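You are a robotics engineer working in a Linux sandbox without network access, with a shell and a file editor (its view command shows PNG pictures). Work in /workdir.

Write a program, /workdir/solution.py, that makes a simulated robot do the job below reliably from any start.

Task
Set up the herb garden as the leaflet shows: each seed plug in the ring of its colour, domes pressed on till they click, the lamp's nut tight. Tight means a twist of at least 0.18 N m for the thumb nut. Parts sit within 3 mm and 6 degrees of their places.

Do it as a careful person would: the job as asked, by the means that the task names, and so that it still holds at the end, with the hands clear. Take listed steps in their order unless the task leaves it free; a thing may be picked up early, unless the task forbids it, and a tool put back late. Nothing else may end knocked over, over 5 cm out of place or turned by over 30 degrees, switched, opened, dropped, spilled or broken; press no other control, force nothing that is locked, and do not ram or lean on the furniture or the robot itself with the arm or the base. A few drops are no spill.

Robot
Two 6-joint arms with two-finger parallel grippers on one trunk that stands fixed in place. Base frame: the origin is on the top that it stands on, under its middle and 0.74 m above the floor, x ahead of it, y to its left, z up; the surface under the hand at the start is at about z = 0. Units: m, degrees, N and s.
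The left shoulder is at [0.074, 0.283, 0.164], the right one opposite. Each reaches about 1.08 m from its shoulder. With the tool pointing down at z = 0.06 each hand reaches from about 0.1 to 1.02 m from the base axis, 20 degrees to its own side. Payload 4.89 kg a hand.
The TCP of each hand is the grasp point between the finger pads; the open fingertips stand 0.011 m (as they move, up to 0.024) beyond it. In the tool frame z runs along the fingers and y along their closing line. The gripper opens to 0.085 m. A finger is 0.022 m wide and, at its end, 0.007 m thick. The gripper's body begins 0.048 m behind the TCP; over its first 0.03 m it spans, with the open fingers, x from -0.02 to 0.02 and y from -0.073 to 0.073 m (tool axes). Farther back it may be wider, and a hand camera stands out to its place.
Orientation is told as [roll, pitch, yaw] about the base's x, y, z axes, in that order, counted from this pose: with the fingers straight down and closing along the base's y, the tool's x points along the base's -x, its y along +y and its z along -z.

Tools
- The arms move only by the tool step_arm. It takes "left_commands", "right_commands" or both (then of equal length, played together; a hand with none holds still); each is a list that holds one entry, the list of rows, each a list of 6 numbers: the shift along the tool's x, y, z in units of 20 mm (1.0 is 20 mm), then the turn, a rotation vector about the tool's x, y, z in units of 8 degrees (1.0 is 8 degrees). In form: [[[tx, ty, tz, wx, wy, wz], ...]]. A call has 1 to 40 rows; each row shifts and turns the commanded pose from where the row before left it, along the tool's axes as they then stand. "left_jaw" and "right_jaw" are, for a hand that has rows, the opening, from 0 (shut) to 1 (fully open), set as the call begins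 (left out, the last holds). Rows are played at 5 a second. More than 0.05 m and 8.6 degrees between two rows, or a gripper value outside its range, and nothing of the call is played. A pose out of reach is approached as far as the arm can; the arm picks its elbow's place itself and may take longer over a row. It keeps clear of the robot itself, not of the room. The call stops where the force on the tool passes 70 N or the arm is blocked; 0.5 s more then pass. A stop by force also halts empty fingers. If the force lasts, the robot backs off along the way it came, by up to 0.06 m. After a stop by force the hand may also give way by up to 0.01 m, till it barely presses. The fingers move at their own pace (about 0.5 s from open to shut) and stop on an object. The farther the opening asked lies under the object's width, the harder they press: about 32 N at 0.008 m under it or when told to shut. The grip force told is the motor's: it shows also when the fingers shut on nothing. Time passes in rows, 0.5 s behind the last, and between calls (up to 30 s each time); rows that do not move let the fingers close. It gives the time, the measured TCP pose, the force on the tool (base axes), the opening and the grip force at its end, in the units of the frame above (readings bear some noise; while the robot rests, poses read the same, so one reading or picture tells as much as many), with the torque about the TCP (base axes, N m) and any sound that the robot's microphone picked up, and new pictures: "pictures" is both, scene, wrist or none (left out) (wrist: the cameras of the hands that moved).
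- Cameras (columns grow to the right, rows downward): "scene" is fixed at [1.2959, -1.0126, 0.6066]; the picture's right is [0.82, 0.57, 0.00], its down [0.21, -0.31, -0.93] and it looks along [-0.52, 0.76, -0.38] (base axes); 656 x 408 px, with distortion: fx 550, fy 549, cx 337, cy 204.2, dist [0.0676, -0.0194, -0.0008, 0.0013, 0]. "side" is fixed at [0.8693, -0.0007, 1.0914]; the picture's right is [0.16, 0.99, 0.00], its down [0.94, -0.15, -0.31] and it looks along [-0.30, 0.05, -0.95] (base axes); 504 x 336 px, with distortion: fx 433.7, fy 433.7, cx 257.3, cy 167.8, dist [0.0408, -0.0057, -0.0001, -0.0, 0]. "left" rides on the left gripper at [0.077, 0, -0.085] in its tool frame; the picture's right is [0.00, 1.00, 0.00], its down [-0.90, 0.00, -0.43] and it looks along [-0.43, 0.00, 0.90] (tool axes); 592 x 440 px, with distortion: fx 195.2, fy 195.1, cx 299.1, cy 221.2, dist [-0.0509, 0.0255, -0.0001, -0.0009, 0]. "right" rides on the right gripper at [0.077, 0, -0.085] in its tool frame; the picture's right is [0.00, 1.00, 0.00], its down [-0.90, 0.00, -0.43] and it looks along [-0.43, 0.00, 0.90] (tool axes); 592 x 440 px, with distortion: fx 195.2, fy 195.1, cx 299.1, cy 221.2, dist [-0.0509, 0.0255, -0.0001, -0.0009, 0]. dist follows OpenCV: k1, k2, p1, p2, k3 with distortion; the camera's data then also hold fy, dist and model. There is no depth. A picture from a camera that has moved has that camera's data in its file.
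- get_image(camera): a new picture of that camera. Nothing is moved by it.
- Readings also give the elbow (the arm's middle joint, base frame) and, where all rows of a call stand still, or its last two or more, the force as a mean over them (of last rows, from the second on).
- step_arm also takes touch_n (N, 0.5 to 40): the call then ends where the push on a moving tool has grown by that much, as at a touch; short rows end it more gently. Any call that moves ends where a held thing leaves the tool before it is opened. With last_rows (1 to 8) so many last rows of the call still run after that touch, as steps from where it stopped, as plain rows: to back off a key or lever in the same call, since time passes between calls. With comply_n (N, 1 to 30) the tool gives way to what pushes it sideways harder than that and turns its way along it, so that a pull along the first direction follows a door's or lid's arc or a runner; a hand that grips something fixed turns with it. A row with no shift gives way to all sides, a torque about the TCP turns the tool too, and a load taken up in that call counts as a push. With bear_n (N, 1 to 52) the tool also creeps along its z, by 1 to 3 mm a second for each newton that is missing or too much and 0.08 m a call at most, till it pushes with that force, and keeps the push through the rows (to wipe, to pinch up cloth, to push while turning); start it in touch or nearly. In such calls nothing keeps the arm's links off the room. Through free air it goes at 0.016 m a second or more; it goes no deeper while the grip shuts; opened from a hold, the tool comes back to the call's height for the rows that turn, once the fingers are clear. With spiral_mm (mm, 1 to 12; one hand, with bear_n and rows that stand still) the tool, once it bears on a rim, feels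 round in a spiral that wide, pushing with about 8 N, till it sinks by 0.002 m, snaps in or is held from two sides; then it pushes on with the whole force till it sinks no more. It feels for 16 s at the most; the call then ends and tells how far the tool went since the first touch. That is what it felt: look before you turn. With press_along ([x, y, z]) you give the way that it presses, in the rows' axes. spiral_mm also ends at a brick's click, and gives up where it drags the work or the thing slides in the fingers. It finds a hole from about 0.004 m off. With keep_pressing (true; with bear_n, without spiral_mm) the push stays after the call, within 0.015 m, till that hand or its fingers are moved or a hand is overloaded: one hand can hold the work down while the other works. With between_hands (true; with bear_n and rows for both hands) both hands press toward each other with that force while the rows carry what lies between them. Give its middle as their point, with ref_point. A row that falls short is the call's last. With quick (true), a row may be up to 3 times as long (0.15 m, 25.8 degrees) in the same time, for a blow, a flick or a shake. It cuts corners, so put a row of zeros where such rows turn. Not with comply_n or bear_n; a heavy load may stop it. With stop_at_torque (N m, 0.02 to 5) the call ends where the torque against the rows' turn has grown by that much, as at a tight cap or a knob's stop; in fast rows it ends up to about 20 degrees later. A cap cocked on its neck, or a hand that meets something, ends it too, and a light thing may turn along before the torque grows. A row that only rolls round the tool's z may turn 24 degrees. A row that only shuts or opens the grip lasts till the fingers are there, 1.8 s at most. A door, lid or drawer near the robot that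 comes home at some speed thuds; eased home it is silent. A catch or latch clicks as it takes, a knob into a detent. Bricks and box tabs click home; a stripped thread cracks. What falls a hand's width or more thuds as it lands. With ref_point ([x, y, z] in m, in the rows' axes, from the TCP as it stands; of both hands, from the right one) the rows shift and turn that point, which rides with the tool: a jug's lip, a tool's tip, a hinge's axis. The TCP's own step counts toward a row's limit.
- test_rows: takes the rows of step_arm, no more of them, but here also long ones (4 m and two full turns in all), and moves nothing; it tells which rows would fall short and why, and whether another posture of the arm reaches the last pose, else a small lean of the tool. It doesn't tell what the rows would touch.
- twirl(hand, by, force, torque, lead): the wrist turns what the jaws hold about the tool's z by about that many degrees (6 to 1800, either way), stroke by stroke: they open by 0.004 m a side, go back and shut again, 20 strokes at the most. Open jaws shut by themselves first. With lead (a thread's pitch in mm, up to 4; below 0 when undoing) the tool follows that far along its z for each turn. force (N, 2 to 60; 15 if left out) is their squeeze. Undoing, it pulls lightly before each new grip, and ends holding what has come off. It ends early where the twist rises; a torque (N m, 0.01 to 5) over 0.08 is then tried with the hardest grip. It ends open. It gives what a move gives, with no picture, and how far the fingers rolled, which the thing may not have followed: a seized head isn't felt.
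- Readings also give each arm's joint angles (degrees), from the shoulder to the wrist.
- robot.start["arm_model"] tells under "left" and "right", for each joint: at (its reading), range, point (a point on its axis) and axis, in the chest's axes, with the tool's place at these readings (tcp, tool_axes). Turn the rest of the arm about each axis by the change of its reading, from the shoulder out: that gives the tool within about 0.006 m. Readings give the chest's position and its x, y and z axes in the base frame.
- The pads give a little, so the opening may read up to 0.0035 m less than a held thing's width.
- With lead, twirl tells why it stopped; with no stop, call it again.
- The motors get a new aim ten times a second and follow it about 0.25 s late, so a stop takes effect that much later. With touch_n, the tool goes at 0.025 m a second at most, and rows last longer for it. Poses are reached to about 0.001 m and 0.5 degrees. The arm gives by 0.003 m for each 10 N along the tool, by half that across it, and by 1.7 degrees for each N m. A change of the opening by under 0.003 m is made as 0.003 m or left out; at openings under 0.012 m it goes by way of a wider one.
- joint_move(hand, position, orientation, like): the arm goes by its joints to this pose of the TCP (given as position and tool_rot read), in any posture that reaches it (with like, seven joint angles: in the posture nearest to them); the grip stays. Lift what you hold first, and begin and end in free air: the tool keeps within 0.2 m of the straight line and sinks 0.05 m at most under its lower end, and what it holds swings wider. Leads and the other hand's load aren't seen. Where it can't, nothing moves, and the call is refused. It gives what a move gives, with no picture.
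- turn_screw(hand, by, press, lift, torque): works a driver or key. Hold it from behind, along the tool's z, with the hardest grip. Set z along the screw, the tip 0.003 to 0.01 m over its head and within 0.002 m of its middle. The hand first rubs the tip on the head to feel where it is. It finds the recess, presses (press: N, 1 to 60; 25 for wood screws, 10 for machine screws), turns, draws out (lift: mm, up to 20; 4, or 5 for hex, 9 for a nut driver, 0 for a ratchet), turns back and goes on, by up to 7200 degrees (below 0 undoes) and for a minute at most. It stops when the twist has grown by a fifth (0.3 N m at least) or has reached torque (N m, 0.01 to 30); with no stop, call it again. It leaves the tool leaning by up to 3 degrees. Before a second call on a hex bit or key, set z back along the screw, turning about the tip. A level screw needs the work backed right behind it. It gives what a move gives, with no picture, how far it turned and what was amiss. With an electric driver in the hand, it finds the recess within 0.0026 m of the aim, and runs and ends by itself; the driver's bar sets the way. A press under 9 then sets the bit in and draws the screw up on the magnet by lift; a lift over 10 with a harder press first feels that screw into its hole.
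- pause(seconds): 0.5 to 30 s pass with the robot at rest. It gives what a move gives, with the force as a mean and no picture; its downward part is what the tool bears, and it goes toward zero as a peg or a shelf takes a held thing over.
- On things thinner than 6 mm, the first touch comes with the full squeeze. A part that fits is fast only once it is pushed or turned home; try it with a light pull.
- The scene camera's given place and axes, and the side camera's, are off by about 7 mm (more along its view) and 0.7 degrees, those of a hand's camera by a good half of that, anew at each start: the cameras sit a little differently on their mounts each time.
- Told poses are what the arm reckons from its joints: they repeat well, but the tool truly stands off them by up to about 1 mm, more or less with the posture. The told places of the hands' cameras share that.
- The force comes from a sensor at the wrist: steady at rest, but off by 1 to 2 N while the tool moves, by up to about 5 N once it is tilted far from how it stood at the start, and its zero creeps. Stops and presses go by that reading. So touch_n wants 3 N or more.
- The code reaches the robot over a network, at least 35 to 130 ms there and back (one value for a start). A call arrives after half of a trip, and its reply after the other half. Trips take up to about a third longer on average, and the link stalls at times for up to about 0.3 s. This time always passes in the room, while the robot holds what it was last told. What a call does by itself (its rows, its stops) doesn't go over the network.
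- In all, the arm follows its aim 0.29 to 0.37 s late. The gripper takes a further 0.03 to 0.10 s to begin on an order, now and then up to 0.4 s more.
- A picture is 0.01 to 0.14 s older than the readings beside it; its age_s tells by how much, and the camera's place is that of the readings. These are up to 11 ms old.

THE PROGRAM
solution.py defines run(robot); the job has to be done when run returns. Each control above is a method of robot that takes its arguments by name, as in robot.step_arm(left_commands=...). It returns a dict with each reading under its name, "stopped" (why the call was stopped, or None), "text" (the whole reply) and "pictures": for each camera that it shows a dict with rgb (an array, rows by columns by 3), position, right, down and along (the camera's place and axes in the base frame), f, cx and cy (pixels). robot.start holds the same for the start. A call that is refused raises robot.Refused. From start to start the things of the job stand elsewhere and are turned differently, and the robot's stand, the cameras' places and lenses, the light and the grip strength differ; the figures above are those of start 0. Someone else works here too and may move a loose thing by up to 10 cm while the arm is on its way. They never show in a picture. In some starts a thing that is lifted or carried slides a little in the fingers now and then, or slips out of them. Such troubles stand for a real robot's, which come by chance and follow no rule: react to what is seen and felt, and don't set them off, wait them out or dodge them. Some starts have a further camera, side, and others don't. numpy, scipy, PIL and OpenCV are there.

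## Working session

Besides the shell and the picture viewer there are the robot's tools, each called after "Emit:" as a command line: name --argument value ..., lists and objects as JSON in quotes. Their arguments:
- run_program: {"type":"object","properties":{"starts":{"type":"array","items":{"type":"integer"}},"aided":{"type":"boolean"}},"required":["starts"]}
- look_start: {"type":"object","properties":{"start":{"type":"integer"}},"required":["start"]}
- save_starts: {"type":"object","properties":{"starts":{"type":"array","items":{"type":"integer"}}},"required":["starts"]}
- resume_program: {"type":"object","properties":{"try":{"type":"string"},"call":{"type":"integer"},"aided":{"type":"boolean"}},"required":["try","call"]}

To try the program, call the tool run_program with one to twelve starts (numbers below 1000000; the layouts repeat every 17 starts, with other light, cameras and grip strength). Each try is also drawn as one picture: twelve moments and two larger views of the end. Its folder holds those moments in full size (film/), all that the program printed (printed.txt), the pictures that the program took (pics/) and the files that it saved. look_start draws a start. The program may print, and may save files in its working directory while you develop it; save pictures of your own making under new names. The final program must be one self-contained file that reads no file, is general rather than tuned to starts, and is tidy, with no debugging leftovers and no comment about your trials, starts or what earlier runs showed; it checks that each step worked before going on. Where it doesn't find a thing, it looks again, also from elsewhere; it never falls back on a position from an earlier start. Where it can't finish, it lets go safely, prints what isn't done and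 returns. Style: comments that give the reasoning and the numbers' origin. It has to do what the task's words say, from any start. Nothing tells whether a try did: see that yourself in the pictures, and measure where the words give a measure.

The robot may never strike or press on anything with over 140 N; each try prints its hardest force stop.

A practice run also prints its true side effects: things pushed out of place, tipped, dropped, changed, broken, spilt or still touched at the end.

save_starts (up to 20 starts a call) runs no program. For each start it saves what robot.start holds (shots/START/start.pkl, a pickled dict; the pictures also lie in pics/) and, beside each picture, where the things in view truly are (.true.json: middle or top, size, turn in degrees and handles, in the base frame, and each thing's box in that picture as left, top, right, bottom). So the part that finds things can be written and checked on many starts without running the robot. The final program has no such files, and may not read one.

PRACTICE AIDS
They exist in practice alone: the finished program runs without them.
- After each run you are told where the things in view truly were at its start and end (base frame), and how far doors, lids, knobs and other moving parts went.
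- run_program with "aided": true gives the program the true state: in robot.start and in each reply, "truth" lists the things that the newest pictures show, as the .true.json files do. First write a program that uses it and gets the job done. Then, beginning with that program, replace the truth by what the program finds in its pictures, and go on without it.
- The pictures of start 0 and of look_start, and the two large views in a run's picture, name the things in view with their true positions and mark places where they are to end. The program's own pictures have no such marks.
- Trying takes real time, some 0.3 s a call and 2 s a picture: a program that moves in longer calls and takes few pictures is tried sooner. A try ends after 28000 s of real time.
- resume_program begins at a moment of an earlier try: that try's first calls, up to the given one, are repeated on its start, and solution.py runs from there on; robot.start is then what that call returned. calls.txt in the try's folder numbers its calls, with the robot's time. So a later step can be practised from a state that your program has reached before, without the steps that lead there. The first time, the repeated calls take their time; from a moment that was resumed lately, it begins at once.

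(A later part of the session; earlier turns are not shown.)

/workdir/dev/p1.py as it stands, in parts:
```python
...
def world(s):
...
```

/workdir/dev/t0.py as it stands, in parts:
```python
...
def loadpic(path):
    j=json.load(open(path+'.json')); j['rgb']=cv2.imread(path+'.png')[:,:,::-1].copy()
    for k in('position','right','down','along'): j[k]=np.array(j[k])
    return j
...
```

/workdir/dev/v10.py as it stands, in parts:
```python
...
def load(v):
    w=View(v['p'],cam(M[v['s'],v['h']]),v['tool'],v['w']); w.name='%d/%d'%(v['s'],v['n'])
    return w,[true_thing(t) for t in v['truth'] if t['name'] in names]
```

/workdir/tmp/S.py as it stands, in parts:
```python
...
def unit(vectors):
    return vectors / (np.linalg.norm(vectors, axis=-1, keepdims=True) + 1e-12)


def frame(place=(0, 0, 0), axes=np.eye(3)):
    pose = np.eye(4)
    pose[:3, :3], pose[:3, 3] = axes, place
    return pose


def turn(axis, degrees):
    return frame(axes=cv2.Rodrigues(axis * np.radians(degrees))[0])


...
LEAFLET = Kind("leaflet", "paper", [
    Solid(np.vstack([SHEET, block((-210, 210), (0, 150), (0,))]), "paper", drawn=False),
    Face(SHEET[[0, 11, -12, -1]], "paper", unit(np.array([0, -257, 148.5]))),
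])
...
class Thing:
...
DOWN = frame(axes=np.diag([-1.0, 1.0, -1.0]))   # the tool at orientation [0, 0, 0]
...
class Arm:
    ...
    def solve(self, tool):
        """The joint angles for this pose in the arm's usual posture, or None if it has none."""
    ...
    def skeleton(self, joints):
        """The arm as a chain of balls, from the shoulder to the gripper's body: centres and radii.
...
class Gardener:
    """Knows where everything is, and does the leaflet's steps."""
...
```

View /workdir/tmp/a.png

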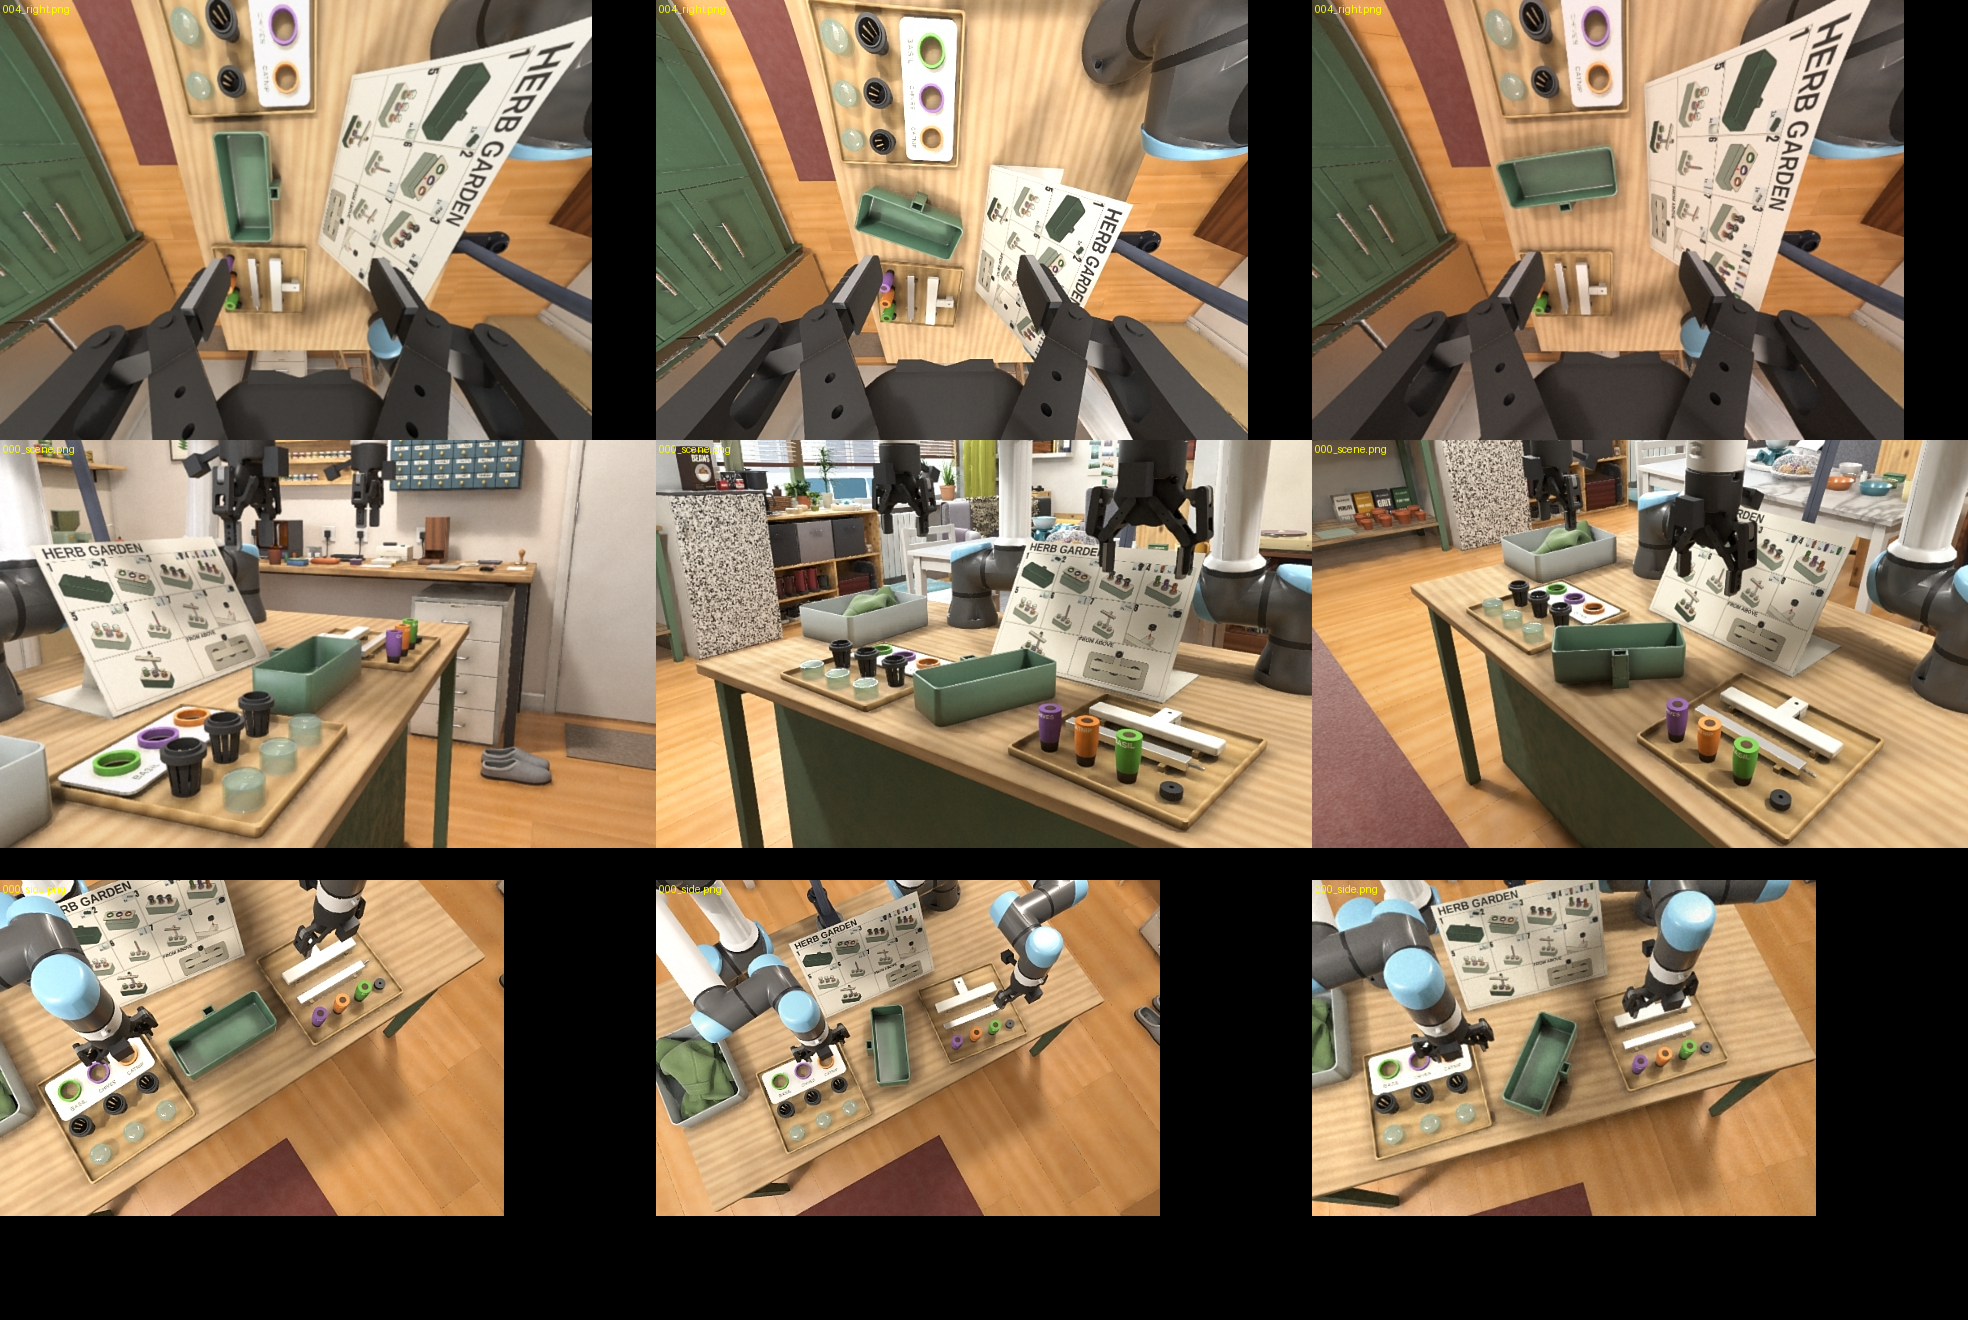

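```bash
cd /workdir/dev && cat > p4.py <<'E'
from p1 import *
def ray(path,u):
    p=loadpic(path); K=np.array([[p['f'],0,p['cx']],[0,p['fy'],p['cy']],[0,0,1]]); x=cv2.undistortPoints(np.array([[u]],float),K,np.array(p['dist'],float)).ravel()
    return p['position'],unit(x[0]*p['right']+x[1]*p['down']+p['along'])
R=[ray('../runs/010_start9/pics/004_right',(1200-656,277)),ray('../shots/3/pics/000_scene',(92,500-440)),ray('../shots/13/pics/000_scene',(1828-1312,470-440))]
A=np.array([[-d[1],d[0]] for o,d in R]); b=np.array([a@o[:2] for a,(o,d) in zip(A,R)]); P=np.linalg.lstsq(A,b,rcond=None)[0]; print(P,A@P-b,[o[2]+d[2]*np.linalg.norm(P-o[:2])/np.linalg.norm(d[:2]) for o,d in R])
for s in (3,12,13):
    robot=types.SimpleNamespace(start=pickle.load(open(f'../shots/{s}/start.pkl','rb'))); g=Gardener(robot); W=world(s); L=W[-1]; goal=frame((.31,0,0))@turn(Z,90)
    for arm in (g.right,g.left):
      for along in (-.1,0,.1):
        out=[]
        for flip in (0,180):
          for lean in (-30,0,30):
            hold=frame((along,.1485*.93,.007+.257*.93))@turn(X,-30)@DOWN@turn(Z,flip)@turn(Y,lean); r=[]
            for pose in (L.pose,goal):
                j=arm.solve(pose@hold)
                if j is None: r.append('--'); continue
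                c,rad=arm.skeleton(j); r.append('pan%d j5 %d j6 %d pole%d leaf%d'%(j[0],j[4],j[5],(np.linalg.norm(c[:,:2]-P,axis=1)-rad).min()*1000,(cdist(c[:-3],Thing(LEAFLET,pose).points).min(1)-rad[:-3]).min()*1000))
            if '--' not in r: out.append('   f%d l%d: %s'%(flip,lean,' > '.join(r)))
        print(s,arm.side,along); print('\n'.join(out))
E
python3 p4.py
```

```text
[-0.0793535   0.00394899] [ 0.00081929 -0.00063495 -0.00022071] [np.float64(0.20951968498912737), np.float64(0.3576797862789985), np.float64(0.3323776629127775)]
3 right -0.1
   f0 l0: pan53 j5 116 j6 -32 pole230 leaf81 > pan66 j5 117 j6 -26 pole149 leaf81
   f0 l30: pan62 j5 125 j6 -4 pole163 leaf67 > pan71 j5 124 j6 -2 pole84 leaf67
   f180 l0: pan53 j5 116 j6 147 pole230 leaf81 > pan66 j5 117 j6 153 pole149 leaf81
3 right 0
   f0 l-30: pan43 j5 91 j6 -47 pole216 leaf57 > pan62 j5 98 j6 -39 pole147 leaf54
   f0 l0: pan63 j5 118 j6 -20 pole167 leaf81 > pan72 j5 118 j6 -19 pole88 leaf81
   f0 l30: pan67 j5 123 j6 1 pole109 leaf67 > pan74 j5 123 j6 1 pole74 leaf67
   f180 l0: pan63 j5 118 j6 159 pole167 leaf81 > pan72 j5 118 j6 160 pole88 leaf81
   f180 l30: pan42 j5 91 j6 132 pole216 leaf57 > pan61 j5 98 j6 140 pole147 leaf54
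3 right 0.1
   f0 l-30: pan58 j5 101 j6 -35 pole167 leaf47 > pan69 j5 103 j6 -33 pole99 leaf48
   f0 l0: pan68 j5 119 j6 -15 pole110 leaf81 > pan76 j5 119 j6 -15 pole54 leaf81
   f0 l30: pan70 j5 121 j6 4 pole104 leaf67 > pan77 j5 122 j6 3 pole130 leaf67
   f180 l0: pan68 j5 119 j6 164 pole110 leaf81 > pan76 j5 119 j6 164 pole54 leaf81
   f180 l30: pan58 j5 101 j6 144 pole167 leaf47 > pan69 j5 103 j6 146 pole99 leaf48
3 left -0.1
   f0 l0: pan79 j5 118 j6 158 pole109 leaf81 > pan76 j5 119 j6 164 pole54 leaf81
   f0 l30: pan72 j5 100 j6 142 pole86 leaf47 > pan69 j5 103 j6 146 pole95 leaf48
   f180 l-30: pan72 j5 100 j6 -37 pole86 leaf47 > pan69 j5 103 j6 -33 pole95 leaf48
   f180 l0: pan79 j5 118 j6 -21 pole109 leaf81 > pan76 j5 119 j6 -15 pole54 leaf81
   f180 l30: pan80 j5 124 j6 -1 pole89 leaf67 > pan77 j5 122 j6 3 pole135 leaf67
3 left 0
   f0 l0: pan75 j5 117 j6 154 pole65 leaf81 > pan72 j5 118 j6 160 pole83 leaf81
   f0 l30: pan66 j5 96 j6 138 pole105 leaf56 > pan62 j5 98 j6 140 pole142 leaf54
   f180 l-30: pan66 j5 96 j6 -41 pole105 leaf56 > pan62 j5 98 j6 -39 pole142 leaf54
   f180 l0: pan75 j5 117 j6 -25 pole65 leaf81 > pan72 j5 118 j6 -19 pole83 leaf81
   f180 l30: pan78 j5 125 j6 -3 pole141 leaf67 > pan74 j5 123 j6 1 pole76 leaf67
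3 left 0.1
   f0 l0: pan70 j5 116 j6 148 pole87 leaf81 > pan66 j5 117 j6 153 pole143 leaf81
   f0 l30: pan57 j5 89 j6 130 pole157 leaf57 > pan45 j5 87 j6 128 pole200 leaf57
   f180 l-30: pan57 j5 89 j6 -49 pole157 leaf57 > pan45 j5 87 j6 -51 pole200 leaf57
   f180 l0: pan70 j5 116 j6 -31 pole87 leaf81 > pan66 j5 117 j6 -26 pole143 leaf81
   f180 l30: pan74 j5 126 j6 -7 pole86 leaf67 > pan71 j5 124 j6 -2 pole80 leaf67
12 right -0.1
   f0 l0: pan73 j5 118 j6 -17 pole155 leaf81 > pan66 j5 117 j6 -26 pole149 leaf81
   f0 l30: pan76 j5 122 j6 3 pole99 leaf67 > pan71 j5 124 j6 -2 pole84 leaf67
   f180 l0: pan73 j5 118 j6 162 pole155 leaf81 > pan66 j5 117 j6 153 pole149 leaf81
12 right 0
   f0 l-30: pan67 j5 102 j6 -34 pole142 leaf51 > pan61 j5 98 j6 -39 pole147 leaf54
   f0 l0: pan78 j5 119 j6 -12 pole88 leaf81 > pan72 j5 118 j6 -19 pole88 leaf81
   f0 l30: pan79 j5 120 j6 6 pole33 leaf67 > pan74 j5 123 j6 1 pole74 leaf67
   f180 l0: pan78 j5 119 j6 167 pole88 leaf81 > pan72 j5 118 j6 160 pole88 leaf81
   f180 l30: pan67 j5 102 j6 145 pole142 leaf51 > pan62 j5 98 j6 140 pole147 leaf54
12 right 0.1
   f0 l-30: pan74 j5 107 j6 -28 pole88 leaf49 > pan69 j5 103 j6 -33 pole100 leaf48
   f0 l0: pan80 j5 119 j6 -9 pole37 leaf81 > pan76 j5 119 j6 -16 pole54 leaf81
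   f0 l30: pan80 j5 119 j6 8 pole54 leaf67 > pan77 j5 122 j6 3 pole130 leaf67
   f180 l0: pan80 j5 119 j6 170 pole36 leaf81 > pan76 j5 119 j6 164 pole54 leaf81
   f180 l30: pan74 j5 107 j6 151 pole87 leaf49 > pan69 j5 103 j6 146 pole99 leaf48
12 left -0.1
   f0 l0: pan83 j5 119 j6 170 pole41 leaf81 > pan76 j5 119 j6 164 pole54 leaf81
   f0 l30: pan78 j5 108 j6 153 pole31 leaf50 > pan69 j5 103 j6 146 pole95 leaf48
   f180 l-30: pan78 j5 108 j6 -26 pole31 leaf50 > pan69 j5 103 j6 -33 pole95 leaf48
   f180 l0: pan83 j5 119 j6 -9 pole41 leaf81 > pan76 j5 119 j6 -15 pole54 leaf81
   f180 l30: pan83 j5 119 j6 8 pole129 leaf67 > pan77 j5 122 j6 3 pole135 leaf67
12 left 0
   f0 l0: pan81 j5 119 j6 168 pole16 leaf81 > pan72 j5 118 j6 160 pole83 leaf81
   f0 l30: pan75 j5 106 j6 150 pole72 leaf50 > pan62 j5 98 j6 140 pole142 leaf54
   f180 l-30: pan75 j5 106 j6 -29 pole72 leaf50 > pan62 j5 98 j6 -39 pole142 leaf54
   f180 l0: pan81 j5 119 j6 -11 pole16 leaf81 > pan72 j5 118 j6 -19 pole83 leaf81
   f180 l30: pan81 j5 120 j6 7 pole77 leaf67 > pan74 j5 123 j6 1 pole76 leaf67
12 left 0.1
   f0 l0: pan78 j5 119 j6 166 pole70 leaf81 > pan66 j5 117 j6 153 pole143 leaf81
   f0 l30: pan69 j5 102 j6 145 pole120 leaf56 > pan45 j5 87 j6 128 pole200 leaf57
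   f180 l-30: pan69 j5 102 j6 -34 pole120 leaf56 > pan45 j5 87 j6 -51 pole200 leaf57
   f180 l0: pan78 j5 119 j6 -13 pole70 leaf81 > pan66 j5 117 j6 -26 pole143 leaf81
   f180 l30: pan79 j5 121 j6 5 pole25 leaf67 > pan71 j5 124 j6 -2 pole80 leaf67
13 right -0.1
   f0 l-30: pan53 j5 92 j6 -46 pole193 leaf57 > pan45 j5 87 j6 -51 pole206 leaf57
   f0 l0: pan74 j5 118 j6 -19 pole130 leaf81 > pan66 j5 117 j6 -26 pole149 leaf81
   f0 l30: pan76 j5 122 j6 2 pole69 leaf67 > pan71 j5 124 j6 -2 pole84 leaf67
   f180 l0: pan74 j5 118 j6 160 pole130 leaf81 > pan66 j5 117 j6 153 pole149 leaf81
   f180 l30: pan53 j5 92 j6 133 pole193 leaf57 > pan45 j5 87 j6 128 pole206 leaf57
13 right 0
   f0 l-30: pan69 j5 102 j6 -34 pole121 leaf51 > pan62 j5 98 j6 -39 pole147 leaf54
   f0 l0: pan78 j5 119 j6 -14 pole71 leaf81 > pan72 j5 118 j6 -19 pole88 leaf81
   f0 l30: pan79 j5 121 j6 5 pole29 leaf67 > pan74 j5 123 j6 1 pole74 leaf67
   f180 l0: pan78 j5 119 j6 165 pole71 leaf81 > pan72 j5 118 j6 160 pole88 leaf81
   f180 l30: pan69 j5 102 j6 145 pole121 leaf52 > pan62 j5 98 j6 140 pole147 leaf54
13 right 0.1
   f0 l-30: pan75 j5 106 j6 -29 pole74 leaf49 > pan69 j5 103 j6 -33 pole99 leaf48
   f0 l0: pan81 j5 119 j6 -11 pole18 leaf81 > pan76 j5 119 j6 -15 pole54 leaf81
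   f0 l30: pan81 j5 120 j6 6 pole84 leaf67 > pan77 j5 122 j6 3 pole130 leaf67
   f180 l0: pan81 j5 119 j6 168 pole18 leaf81 > pan76 j5 119 j6 164 pole54 leaf81
   f180 l30: pan75 j5 106 j6 150 pole74 leaf49 > pan69 j5 103 j6 146 pole100 leaf48
13 left -0.1
   f0 l0: pan81 j5 119 j6 171 pole23 leaf81 > pan76 j5 119 j6 164 pole54 leaf81
   f0 l30: pan77 j5 108 j6 153 pole52 leaf50 > pan69 j5 103 j6 146 pole95 leaf48
   f180 l-30: pan77 j5 108 j6 -26 pole52 leaf50 > pan69 j5 103 j6 -33 pole95 leaf48
   f180 l0: pan81 j5 119 j6 -8 pole23 leaf81 > pan76 j5 119 j6 -15 pole54 leaf81
   f180 l30: pan81 j5 119 j6 8 pole134 leaf67 > pan77 j5 122 j6 3 pole135 leaf67
13 left 0
   f0 l0: pan79 j5 119 j6 169 pole42 leaf81 > pan72 j5 118 j6 160 pole83 leaf81
   f0 l30: pan73 j5 106 j6 150 pole94 leaf50 > pan62 j5 98 j6 140 pole142 leaf54
   f180 l-30: pan73 j5 106 j6 -29 pole94 leaf50 > pan62 j5 98 j6 -39 pole142 leaf54
   f180 l0: pan79 j5 119 j6 -10 pole42 leaf81 > pan72 j5 118 j6 -19 pole83 leaf81
   f180 l30: pan80 j5 120 j6 7 pole54 leaf67 > pan74 j5 123 j6 1 pole76 leaf67
13 left 0.1
   f0 l0: pan76 j5 119 j6 166 pole95 leaf81 > pan66 j5 117 j6 153 pole143 leaf81
   f0 l30: pan64 j5 101 j6 143 pole149 leaf56 > pan45 j5 87 j6 128 pole200 leaf57
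   f180 l-30: pan64 j5 100 j6 -36 pole149 leaf56 > pan45 j5 87 j6 -51 pole200 leaf57
   f180 l0: pan76 j5 119 j6 -13 pole95 leaf81 > pan66 j5 117 j6 -26 pole143 leaf81
   f180 l30: pan78 j5 121 j6 5 pole38 leaf67 > pan71 j5 124 j6 -2 pole80 leaf67
```

```bash
cd /workdir && cat build.sh && wc -l src/* && cat src/1_shapes.py
```

```text
#!/bin/bash
# usage: build.sh [final | extra dev lines]
cd /workdir; cat src/[0-9]_*.py > solution.py
if [ "$1" != final ]; then cat dev/tail.py >> solution.py; echo "$1" >> solution.py; fi
python3 -m py_compile solution.py && wc -l solution.py
  332 src/1_shapes.py
  397 src/2_vision.py
  164 src/3_arm.py
  122 src/4_plan.py
  408 src/5_task.py
 1423 total
"""Set up the herb garden as its leaflet shows.

The leaflet's order is: deck on the tank, baskets in the rings, plugs in the
baskets, domes on the baskets, post in its socket, lamp on the post, thumb nut.

Every part is a small model made of convex pieces. The hand cameras find a part
by its colour and measure it by fitting the model's outline to the edges in the
picture. The fits of the kit leave about half a millimetre, much less than the
cameras are off on their mounts, so each camera is first calibrated on the tank.

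Lengths are in metres and angles in degrees, but for the kit's own measures,
which are in millimetres. A pose is a 4 x 4 matrix in the robot's base frame.
"""

import functools
import itertools
from dataclasses import dataclass, replace

import cv2
import numpy as np
from scipy.spatial import ConvexHull
from scipy.spatial.distance import cdist
from scipy.spatial.transform import Rotation

MM = 0.001
X, Y, Z = np.eye(3)


# ---------------------------------------------------------------- geometry

def unit(vectors):
    return vectors / (np.linalg.norm(vectors, axis=-1, keepdims=True) + 1e-12)


def frame(place=(0, 0, 0), axes=np.eye(3)):
    pose = np.eye(4)
    pose[:3, :3], pose[:3, 3] = axes, place
    return pose


def turn(axis, degrees):
    return frame(axes=cv2.Rodrigues(axis * np.radians(degrees))[0])


def shifted(pose, shift):
    return frame(shift) @ pose


def carry(pose, points):
    """Points given in a frame, as they lie in the frame that the pose is told in."""
    return points @ pose[:3, :3].T + pose[:3, 3]


def relative(base, pose):
    return np.linalg.solve(base, pose)


def turn_of(pose):
    """The pose's turn as a rotation vector in degrees."""
    return Rotation.from_matrix(pose[:3, :3]).as_rotvec(degrees=True)


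def twist(amounts, pivot, axes=np.eye(3)):
    """The motion by three shifts along the axes and three turns (rad) about them at the pivot."""
    spin = cv2.Rodrigues(axes @ amounts[3:])[0]
    return frame(pivot + axes @ amounts[:3] - spin @ pivot, spin)


def angle(a, b):
    return np.degrees(np.arccos(np.clip(unit(a) @ unit(b), -1, 1)))


def heading(pose):
    return np.degrees(np.arctan2(pose[1, 0], pose[0, 0]))


def upright(pose, height):
    return frame((*pose[:2, 3], height)) @ turn(Z, heading(pose))


# ------------------------------------------------------------------ models

def lathe(*profile, x=0.0, y=0.0):
    """Corners of a round body, from (radius, height) pairs in millimetres."""
    around = np.linspace(0, 2 * np.pi, 32, endpoint=False)
    # A polygon of 32 sides lies 0.3 % inside its circle on average.
    ring = 1.003 * np.c_[np.cos(around), np.sin(around), 0 * around]
    return MM * np.vstack([r * ring + (x, y, z) for r, z in profile])


def block(xs, ys, zs, corner=0.0):
    """Corners of a box given in millimetres, its upright edges rounded by `corner`."""
    rim = [(x - np.sign(np.cos(a)) * corner + corner * np.cos(a),
            y - np.sign(np.sin(a)) * corner + corner * np.sin(a))
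           for a in np.radians(np.arange(9, 360, 18))
           for x, y in [(xs[int(np.cos(a) > 0)], ys[int(np.sin(a) > 0)])]]
    return MM * np.unique([(x, y, z) for x, y in rim for z in zs], axis=0)


class Solid:
    """A convex body. Its outline shows where `colour` ends (None: any edge may be it)."""

    facing = None
    side = 1

    def __init__(self, points, colour=None, drawn=True):
        self.points, self.colour, self.drawn = points, colour, drawn
        self.planes = np.unique(ConvexHull(points).equations.round(6), axis=0)
        self.middle = (points.min(0) + points.max(0)) / 2
        self.radius = np.linalg.norm(points - self.middle, axis=1).max()


class Face:
    """A flat convex patch on a part. With side -1 it is a hole in `colour`."""

    drawn = True

    def __init__(self, points, colour=None, facing=Z, side=1):
        self.points, self.colour, self.facing, self.side = points, colour, facing, side


def white_box(xs, ys, zs, ways=(Z,)):
    """White plastic shows its colour only on the face that is up, so each face stands alone."""
    points = block(xs, ys, zs)
    faces = [Face(points[np.isclose(points @ way, (points @ way).max())], "white", way)
             for way in ways]
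    return [Solid(points, "white", drawn=False), *faces]


@dataclass(eq=False)
class Kind:
    """What a part looks like, how it can lie and how it is handled (millimetres, degrees)."""

    name: str
    colour: str
    pieces: list
    rests: tuple = ((X, 0),)        # the turns from upright in which it can lie
    spins: tuple = (0,)             # turns about its z that leave it the same
    grip: tuple = (0, 0, 0)         # the middle of the band that the pads take
    closings: tuple = ()            # (way, width) in which the pads may close on it
    reach: float = 0.0              # how far the fingertips go beyond the grip
    leans: tuple = (0,)             # of the tool against its z; above 0 the camera is uppermost
    entry: float = 0.0              # height over its seat at which it can first touch
    play: float = 0.0               # it is home if it stops no higher than this over its seat
    wobble: float = 0.3             # how far it can lean in its seat
    squeeze: float = 85.0           # the jaws are told to close so far under its width

    def __post_init__(self):
        self.solids = [piece for piece in self.pieces if isinstance(piece, Solid)]
        self.centres = np.array([solid.middle for solid in self.solids])
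        self.radii = np.array([solid.radius for solid in self.solids])
        self.points = np.vstack([solid.points for solid in self.solids])
        self.middle = (self.points.min(0) + self.points.max(0)) / 2
        self.radius = np.linalg.norm(self.points - self.middle, axis=1).max()
        self.round = self.spins is ANY_SPIN


ANY_SPIN = tuple(range(0, 360, 15))
RING_PITCH, RING_Y = 80, 6
RINGS = {"green": -RING_PITCH, "purple": 0, "orange": RING_PITCH}
SOCKET_Y = 66.3


def all_round(width):
    return tuple((turn(Z, spin)[:3, 0], width) for spin in ANY_SPIN)


# All measures are the kit's own. A part's origin is at its foot; x runs along
# the row of rings, and y points to the back, where the post's socket is.
TANK = Kind("tank", "tank", [
    # Its foot is lost in its own shadow, so only the rims are drawn.
    Solid(block((-130, 130), (-55, 55), (0, 75), 15.5), "tank", drawn=False),
    Solid(block((-15, 15), (55, 77.5), (0, 74)), "tank", drawn=False),
    Face(block((-130, 130), (-55, 55), (75,), 15.5), "tank"),
    Face(block((-125.9, 125.9), (-50.9, 50.9), (75,), 11.4)),
    Face(block((-15, 15), (55, 77.5), (74,)), "tank"),
    Face(block((-11.8, 11.8), (SOCKET_Y - 7.8, SOCKET_Y + 7.8), (74,))),
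])

# The pads can take the deck only by its middle ring: the plate is wider than the jaws open.
DECK = Kind("deck", "white", [
    Solid(block((-125, 125), (-50, 50), (0, 7), 8), drawn=False),
    Solid(block((-130, 130), (-55, 55), (7, 11), 12), "white", drawn=False),
    Face(block((-130, 130), (-55, 55), (11,), 12), "white"),
    *[piece for colour, x in RINGS.items() for piece in (
        Solid(lathe((27, 11), (27, 21), x=x, y=RING_Y), colour),
        Face(lathe((21.5, 21), x=x, y=RING_Y), colour, side=-1))],
], grip=(0, RING_Y, 17), closings=all_round(54), reach=5.2, leans=(0, 12, 22), entry=7, play=2.5)

# Its fingertips meet the ring 5 mm before its flange does; the cone guides it the rest of the way.
BASKET = Kind("basket", "dark", [
    Solid(lathe((15, 0), (20.5, 45)), "dark"),
    Solid(lathe((26, 45), (26, 54)), "dark"),
    Solid(lathe((20.5, 54), (20.5, 59)), "dark"),
], rests=((X, 0), (X, 77), (X, 180)), spins=ANY_SPIN, grip=(0, 0, 49.5), closings=all_round(52),
    reach=9.5, leans=(0, 15, 28, 40, -35), entry=45, play=8)

# Plants are spoilt by a hard grip: 5 mm under the width gives 18 N instead of 32.
PLUGS = {colour: Kind(f"{colour} plug", colour, [
    Solid(lathe((11.5, 0), (13, 11))),
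    Solid(lathe((13.5, 11), (17.6, 46), (17.6, 70)), colour),
    Face(lathe((9, 70)), colour, side=-1),
], rests=((X, 0), (X, 83), (X, 180)), spins=ANY_SPIN, grip=(0, 0, 63), closings=all_round(35.2),
    reach=7, leans=(0, 15, 28, -40), entry=55, play=4, squeeze=5) for colour in RINGS}

DOME = Kind("dome", "clear", [
    Solid(lathe((23, 0), (23.8, 29), (17, 33.5), (8, 35.6)), "clear"),
], rests=((X, 0), (X, 90), (X, 180)), spins=ANY_SPIN, grip=(0, 0, 20), closings=all_round(48),
    reach=8.5, leans=(0, 15, 28, 40, -45), entry=20, play=3)

# It lies flat and has to stand. Taken aslant, the tool leans 60 degrees to pick
# it and 30 to set it, and the post's upper end passes beside the palm.
POST = Kind("post", "white", [
    *white_box((-10.8, 10.8), (-6.9, 6.9), (0, 205), (X, Y, Z, -X, -Y, -Z)),
    Solid(lathe((2.7, 205), (2.7, 227)), "metal"),
], rests=((X, 90), (Y, 90)), spins=(0, 180), grip=(0, 0, 141),
    closings=((X, 22), (-X, 22), (Y, 14), (-Y, 14)), reach=13, leans=(-30, -42, -54),
    entry=50, play=4, wobble=1)

# Its origin is under the hole for the post's stud. It droops till the nut is tight.
LAMP = Kind("lamp", "white", [
    *white_box((-109.5, 109.5), (-77.6, -43.2), (12, 28)),
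    *white_box((-15.4, 15.4), (-43.2, 15.3), (16, 25)),
    Solid(block((-15.4, 15.4), (-11.4, 11.4), (0, 16)), drawn=False),
    Face(lathe((3.7, 25)), "white", side=-1),
], grip=(0, -28.6, 20.5), closings=((X, 30.8), (-X, 30.8)), reach=11, leans=(0, 15),
    entry=38, play=3, wobble=4)

# Started on the stud it stands 6 mm over its seat, which is six turns of the thread.
NUT = Kind("nut", "dark", [
    Solid(lathe((8, 0), (8, 4)), drawn=False),
    Solid(lathe((14.6, 4), (14.6, 16)), "dark"),
], rests=((X, 0), (X, 90)), spins=ANY_SPIN, grip=(0, 0, 10), closings=all_round(29),
    reach=6, leans=(0, -45), entry=14, play=9)

# An A3 sheet on a stand, leaning back by 30 degrees; its origin is under its lower edge.
SHEET = MM * np.array([(x, 148.5 * up, 7 + 257 * up) for x in np.linspace(-210, 210, 22)
                       for up in np.linspace(0, 1, 12)])
LEAFLET = Kind("leaflet", "paper", [
    Solid(np.vstack([SHEET, block((-210, 210), (0, 150), (0,))]), "paper", drawn=False),
    Face(SHEET[[0, 11, -12, -1]], "paper", unit(np.array([0, -257, 148.5]))),
])

# The leaflet's steps: the part's name and kind, what takes it, and its seat in that one's frame.
STEPS = [
    ("deck", DECK, "tank", (0, 0, 68)),
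    *[(f"{colour} basket", BASKET, "deck", (x, RING_Y, -24)) for colour, x in RINGS.items()],
    *[(f"{colour} plug", PLUGS[colour], f"{colour} basket", (0, 0, 4)) for colour in RINGS],
    *[(f"{colour} dome", DOME, f"{colour} basket", (0, 0, 54)) for colour in RINGS],
    ("post", POST, "tank", (0, SOCKET_Y, 25)),
    ("lamp", LAMP, "post", (0, 0, 189)),
    ("thumb nut", NUT, "lamp", (0, 0, 24.5)),
]

# How many there are of each kind. Large things come first, so that once found
# they can be left out of the search for small ones of like colour.
KIT = {DECK: 1, LAMP: 1, POST: 1, BASKET: 3, **dict.fromkeys(PLUGS.values(), 1), NUT: 1, DOME: 3}


@dataclass(eq=False)
class Thing:
    kind: Kind
    pose: np.ndarray

    @property
    def middle(self):
        return carry(self.pose, self.kind.middle)

    @property
    def points(self):
        return carry(self.pose, self.kind.points)

    @property
    def foot(self):
        return self.points[:, 2].min()

    @property
    def top(self):
        return self.points[:, 2].max()

    @property
    def tilt(self):
        return angle(self.pose[:3, 2], Z)

    def solids(self):
        return [(solid, self.pose) for solid in self.kind.solids]


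def gap(first, second, far=0.03):
    """How far apart two things are at least, up to `far`; below 0 they may overlap.

    Two convex bodies are as far apart as their shadows on any line: tried are
    their faces' normals and the lines across the axes of both.
    """
    there = relative(first.pose, second.pose)
    ours, theirs = first.kind.solids, second.kind.solids
    apart = cdist(first.kind.centres, carry(there, second.kind.centres))
    close = np.argwhere(apart - first.kind.radii[:, None] - second.kind.radii < far)
    for i, j in close:
        across = np.cross(np.eye(3)[:, None], there[:3, :3].T).reshape(-1, 3)
        across = unit(across[np.linalg.norm(across, axis=1) > 0.01])
        lines = np.vstack([ours[i].planes[:, :3], -theirs[j].planes[:, :3] @ there[:3, :3].T,
                           across, -across]).T
        far = min(far, ((carry(there, theirs[j].points) @ lines).min(0)
                        - (ours[i].points @ lines).max(0)).max())
    return far


def fingertip(opening):
    """How far the tips stand beyond the TCP: they swing on 57.5 mm links, from 11 mm when open."""
    return np.sqrt(0.0575 ** 2 - (opening / 2 - 0.0055) ** 2) - 0.033


def hand(tool, opening):
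    return Thing(gripper(round(opening / MM)), tool)


@functools.cache
def gripper(millimetres):
    """The hand at this opening, in the tool's frame: palm, body, camera, pads and knuckles."""
    half, tip = millimetres / 2, fingertip(millimetres * MM) / MM
    pieces = [Solid(block((-22, 22), (-38, 38), (-100, -54))),
              Solid(lathe((40, -100), (40, -200))),
              Solid(block((-56, -25), (-22, 22), (-120, -84))),
              Solid(block((64, 106), (-16, 16), (-120, -80)))]
    pad = [(11, half, tip), (11, half + 7, tip), (11, half, tip - 38), (11, half + 11, tip - 38)]
    knuckle = [(19.5, half + 2, tip - 44), (19.5, half + 14, tip - 38), (19.5, half + 31, tip - 52),
               (19.5, 62, -94), (19.5, 5, -88)]
    for outline, side in itertools.product((pad, knuckle), (1, -1)):
        pieces.append(Solid(MM * np.array([(s * x, side * y, z) for x, y, z in outline
                                           for s in (1, -1)])))
    return Kind("hand", None, pieces)
```

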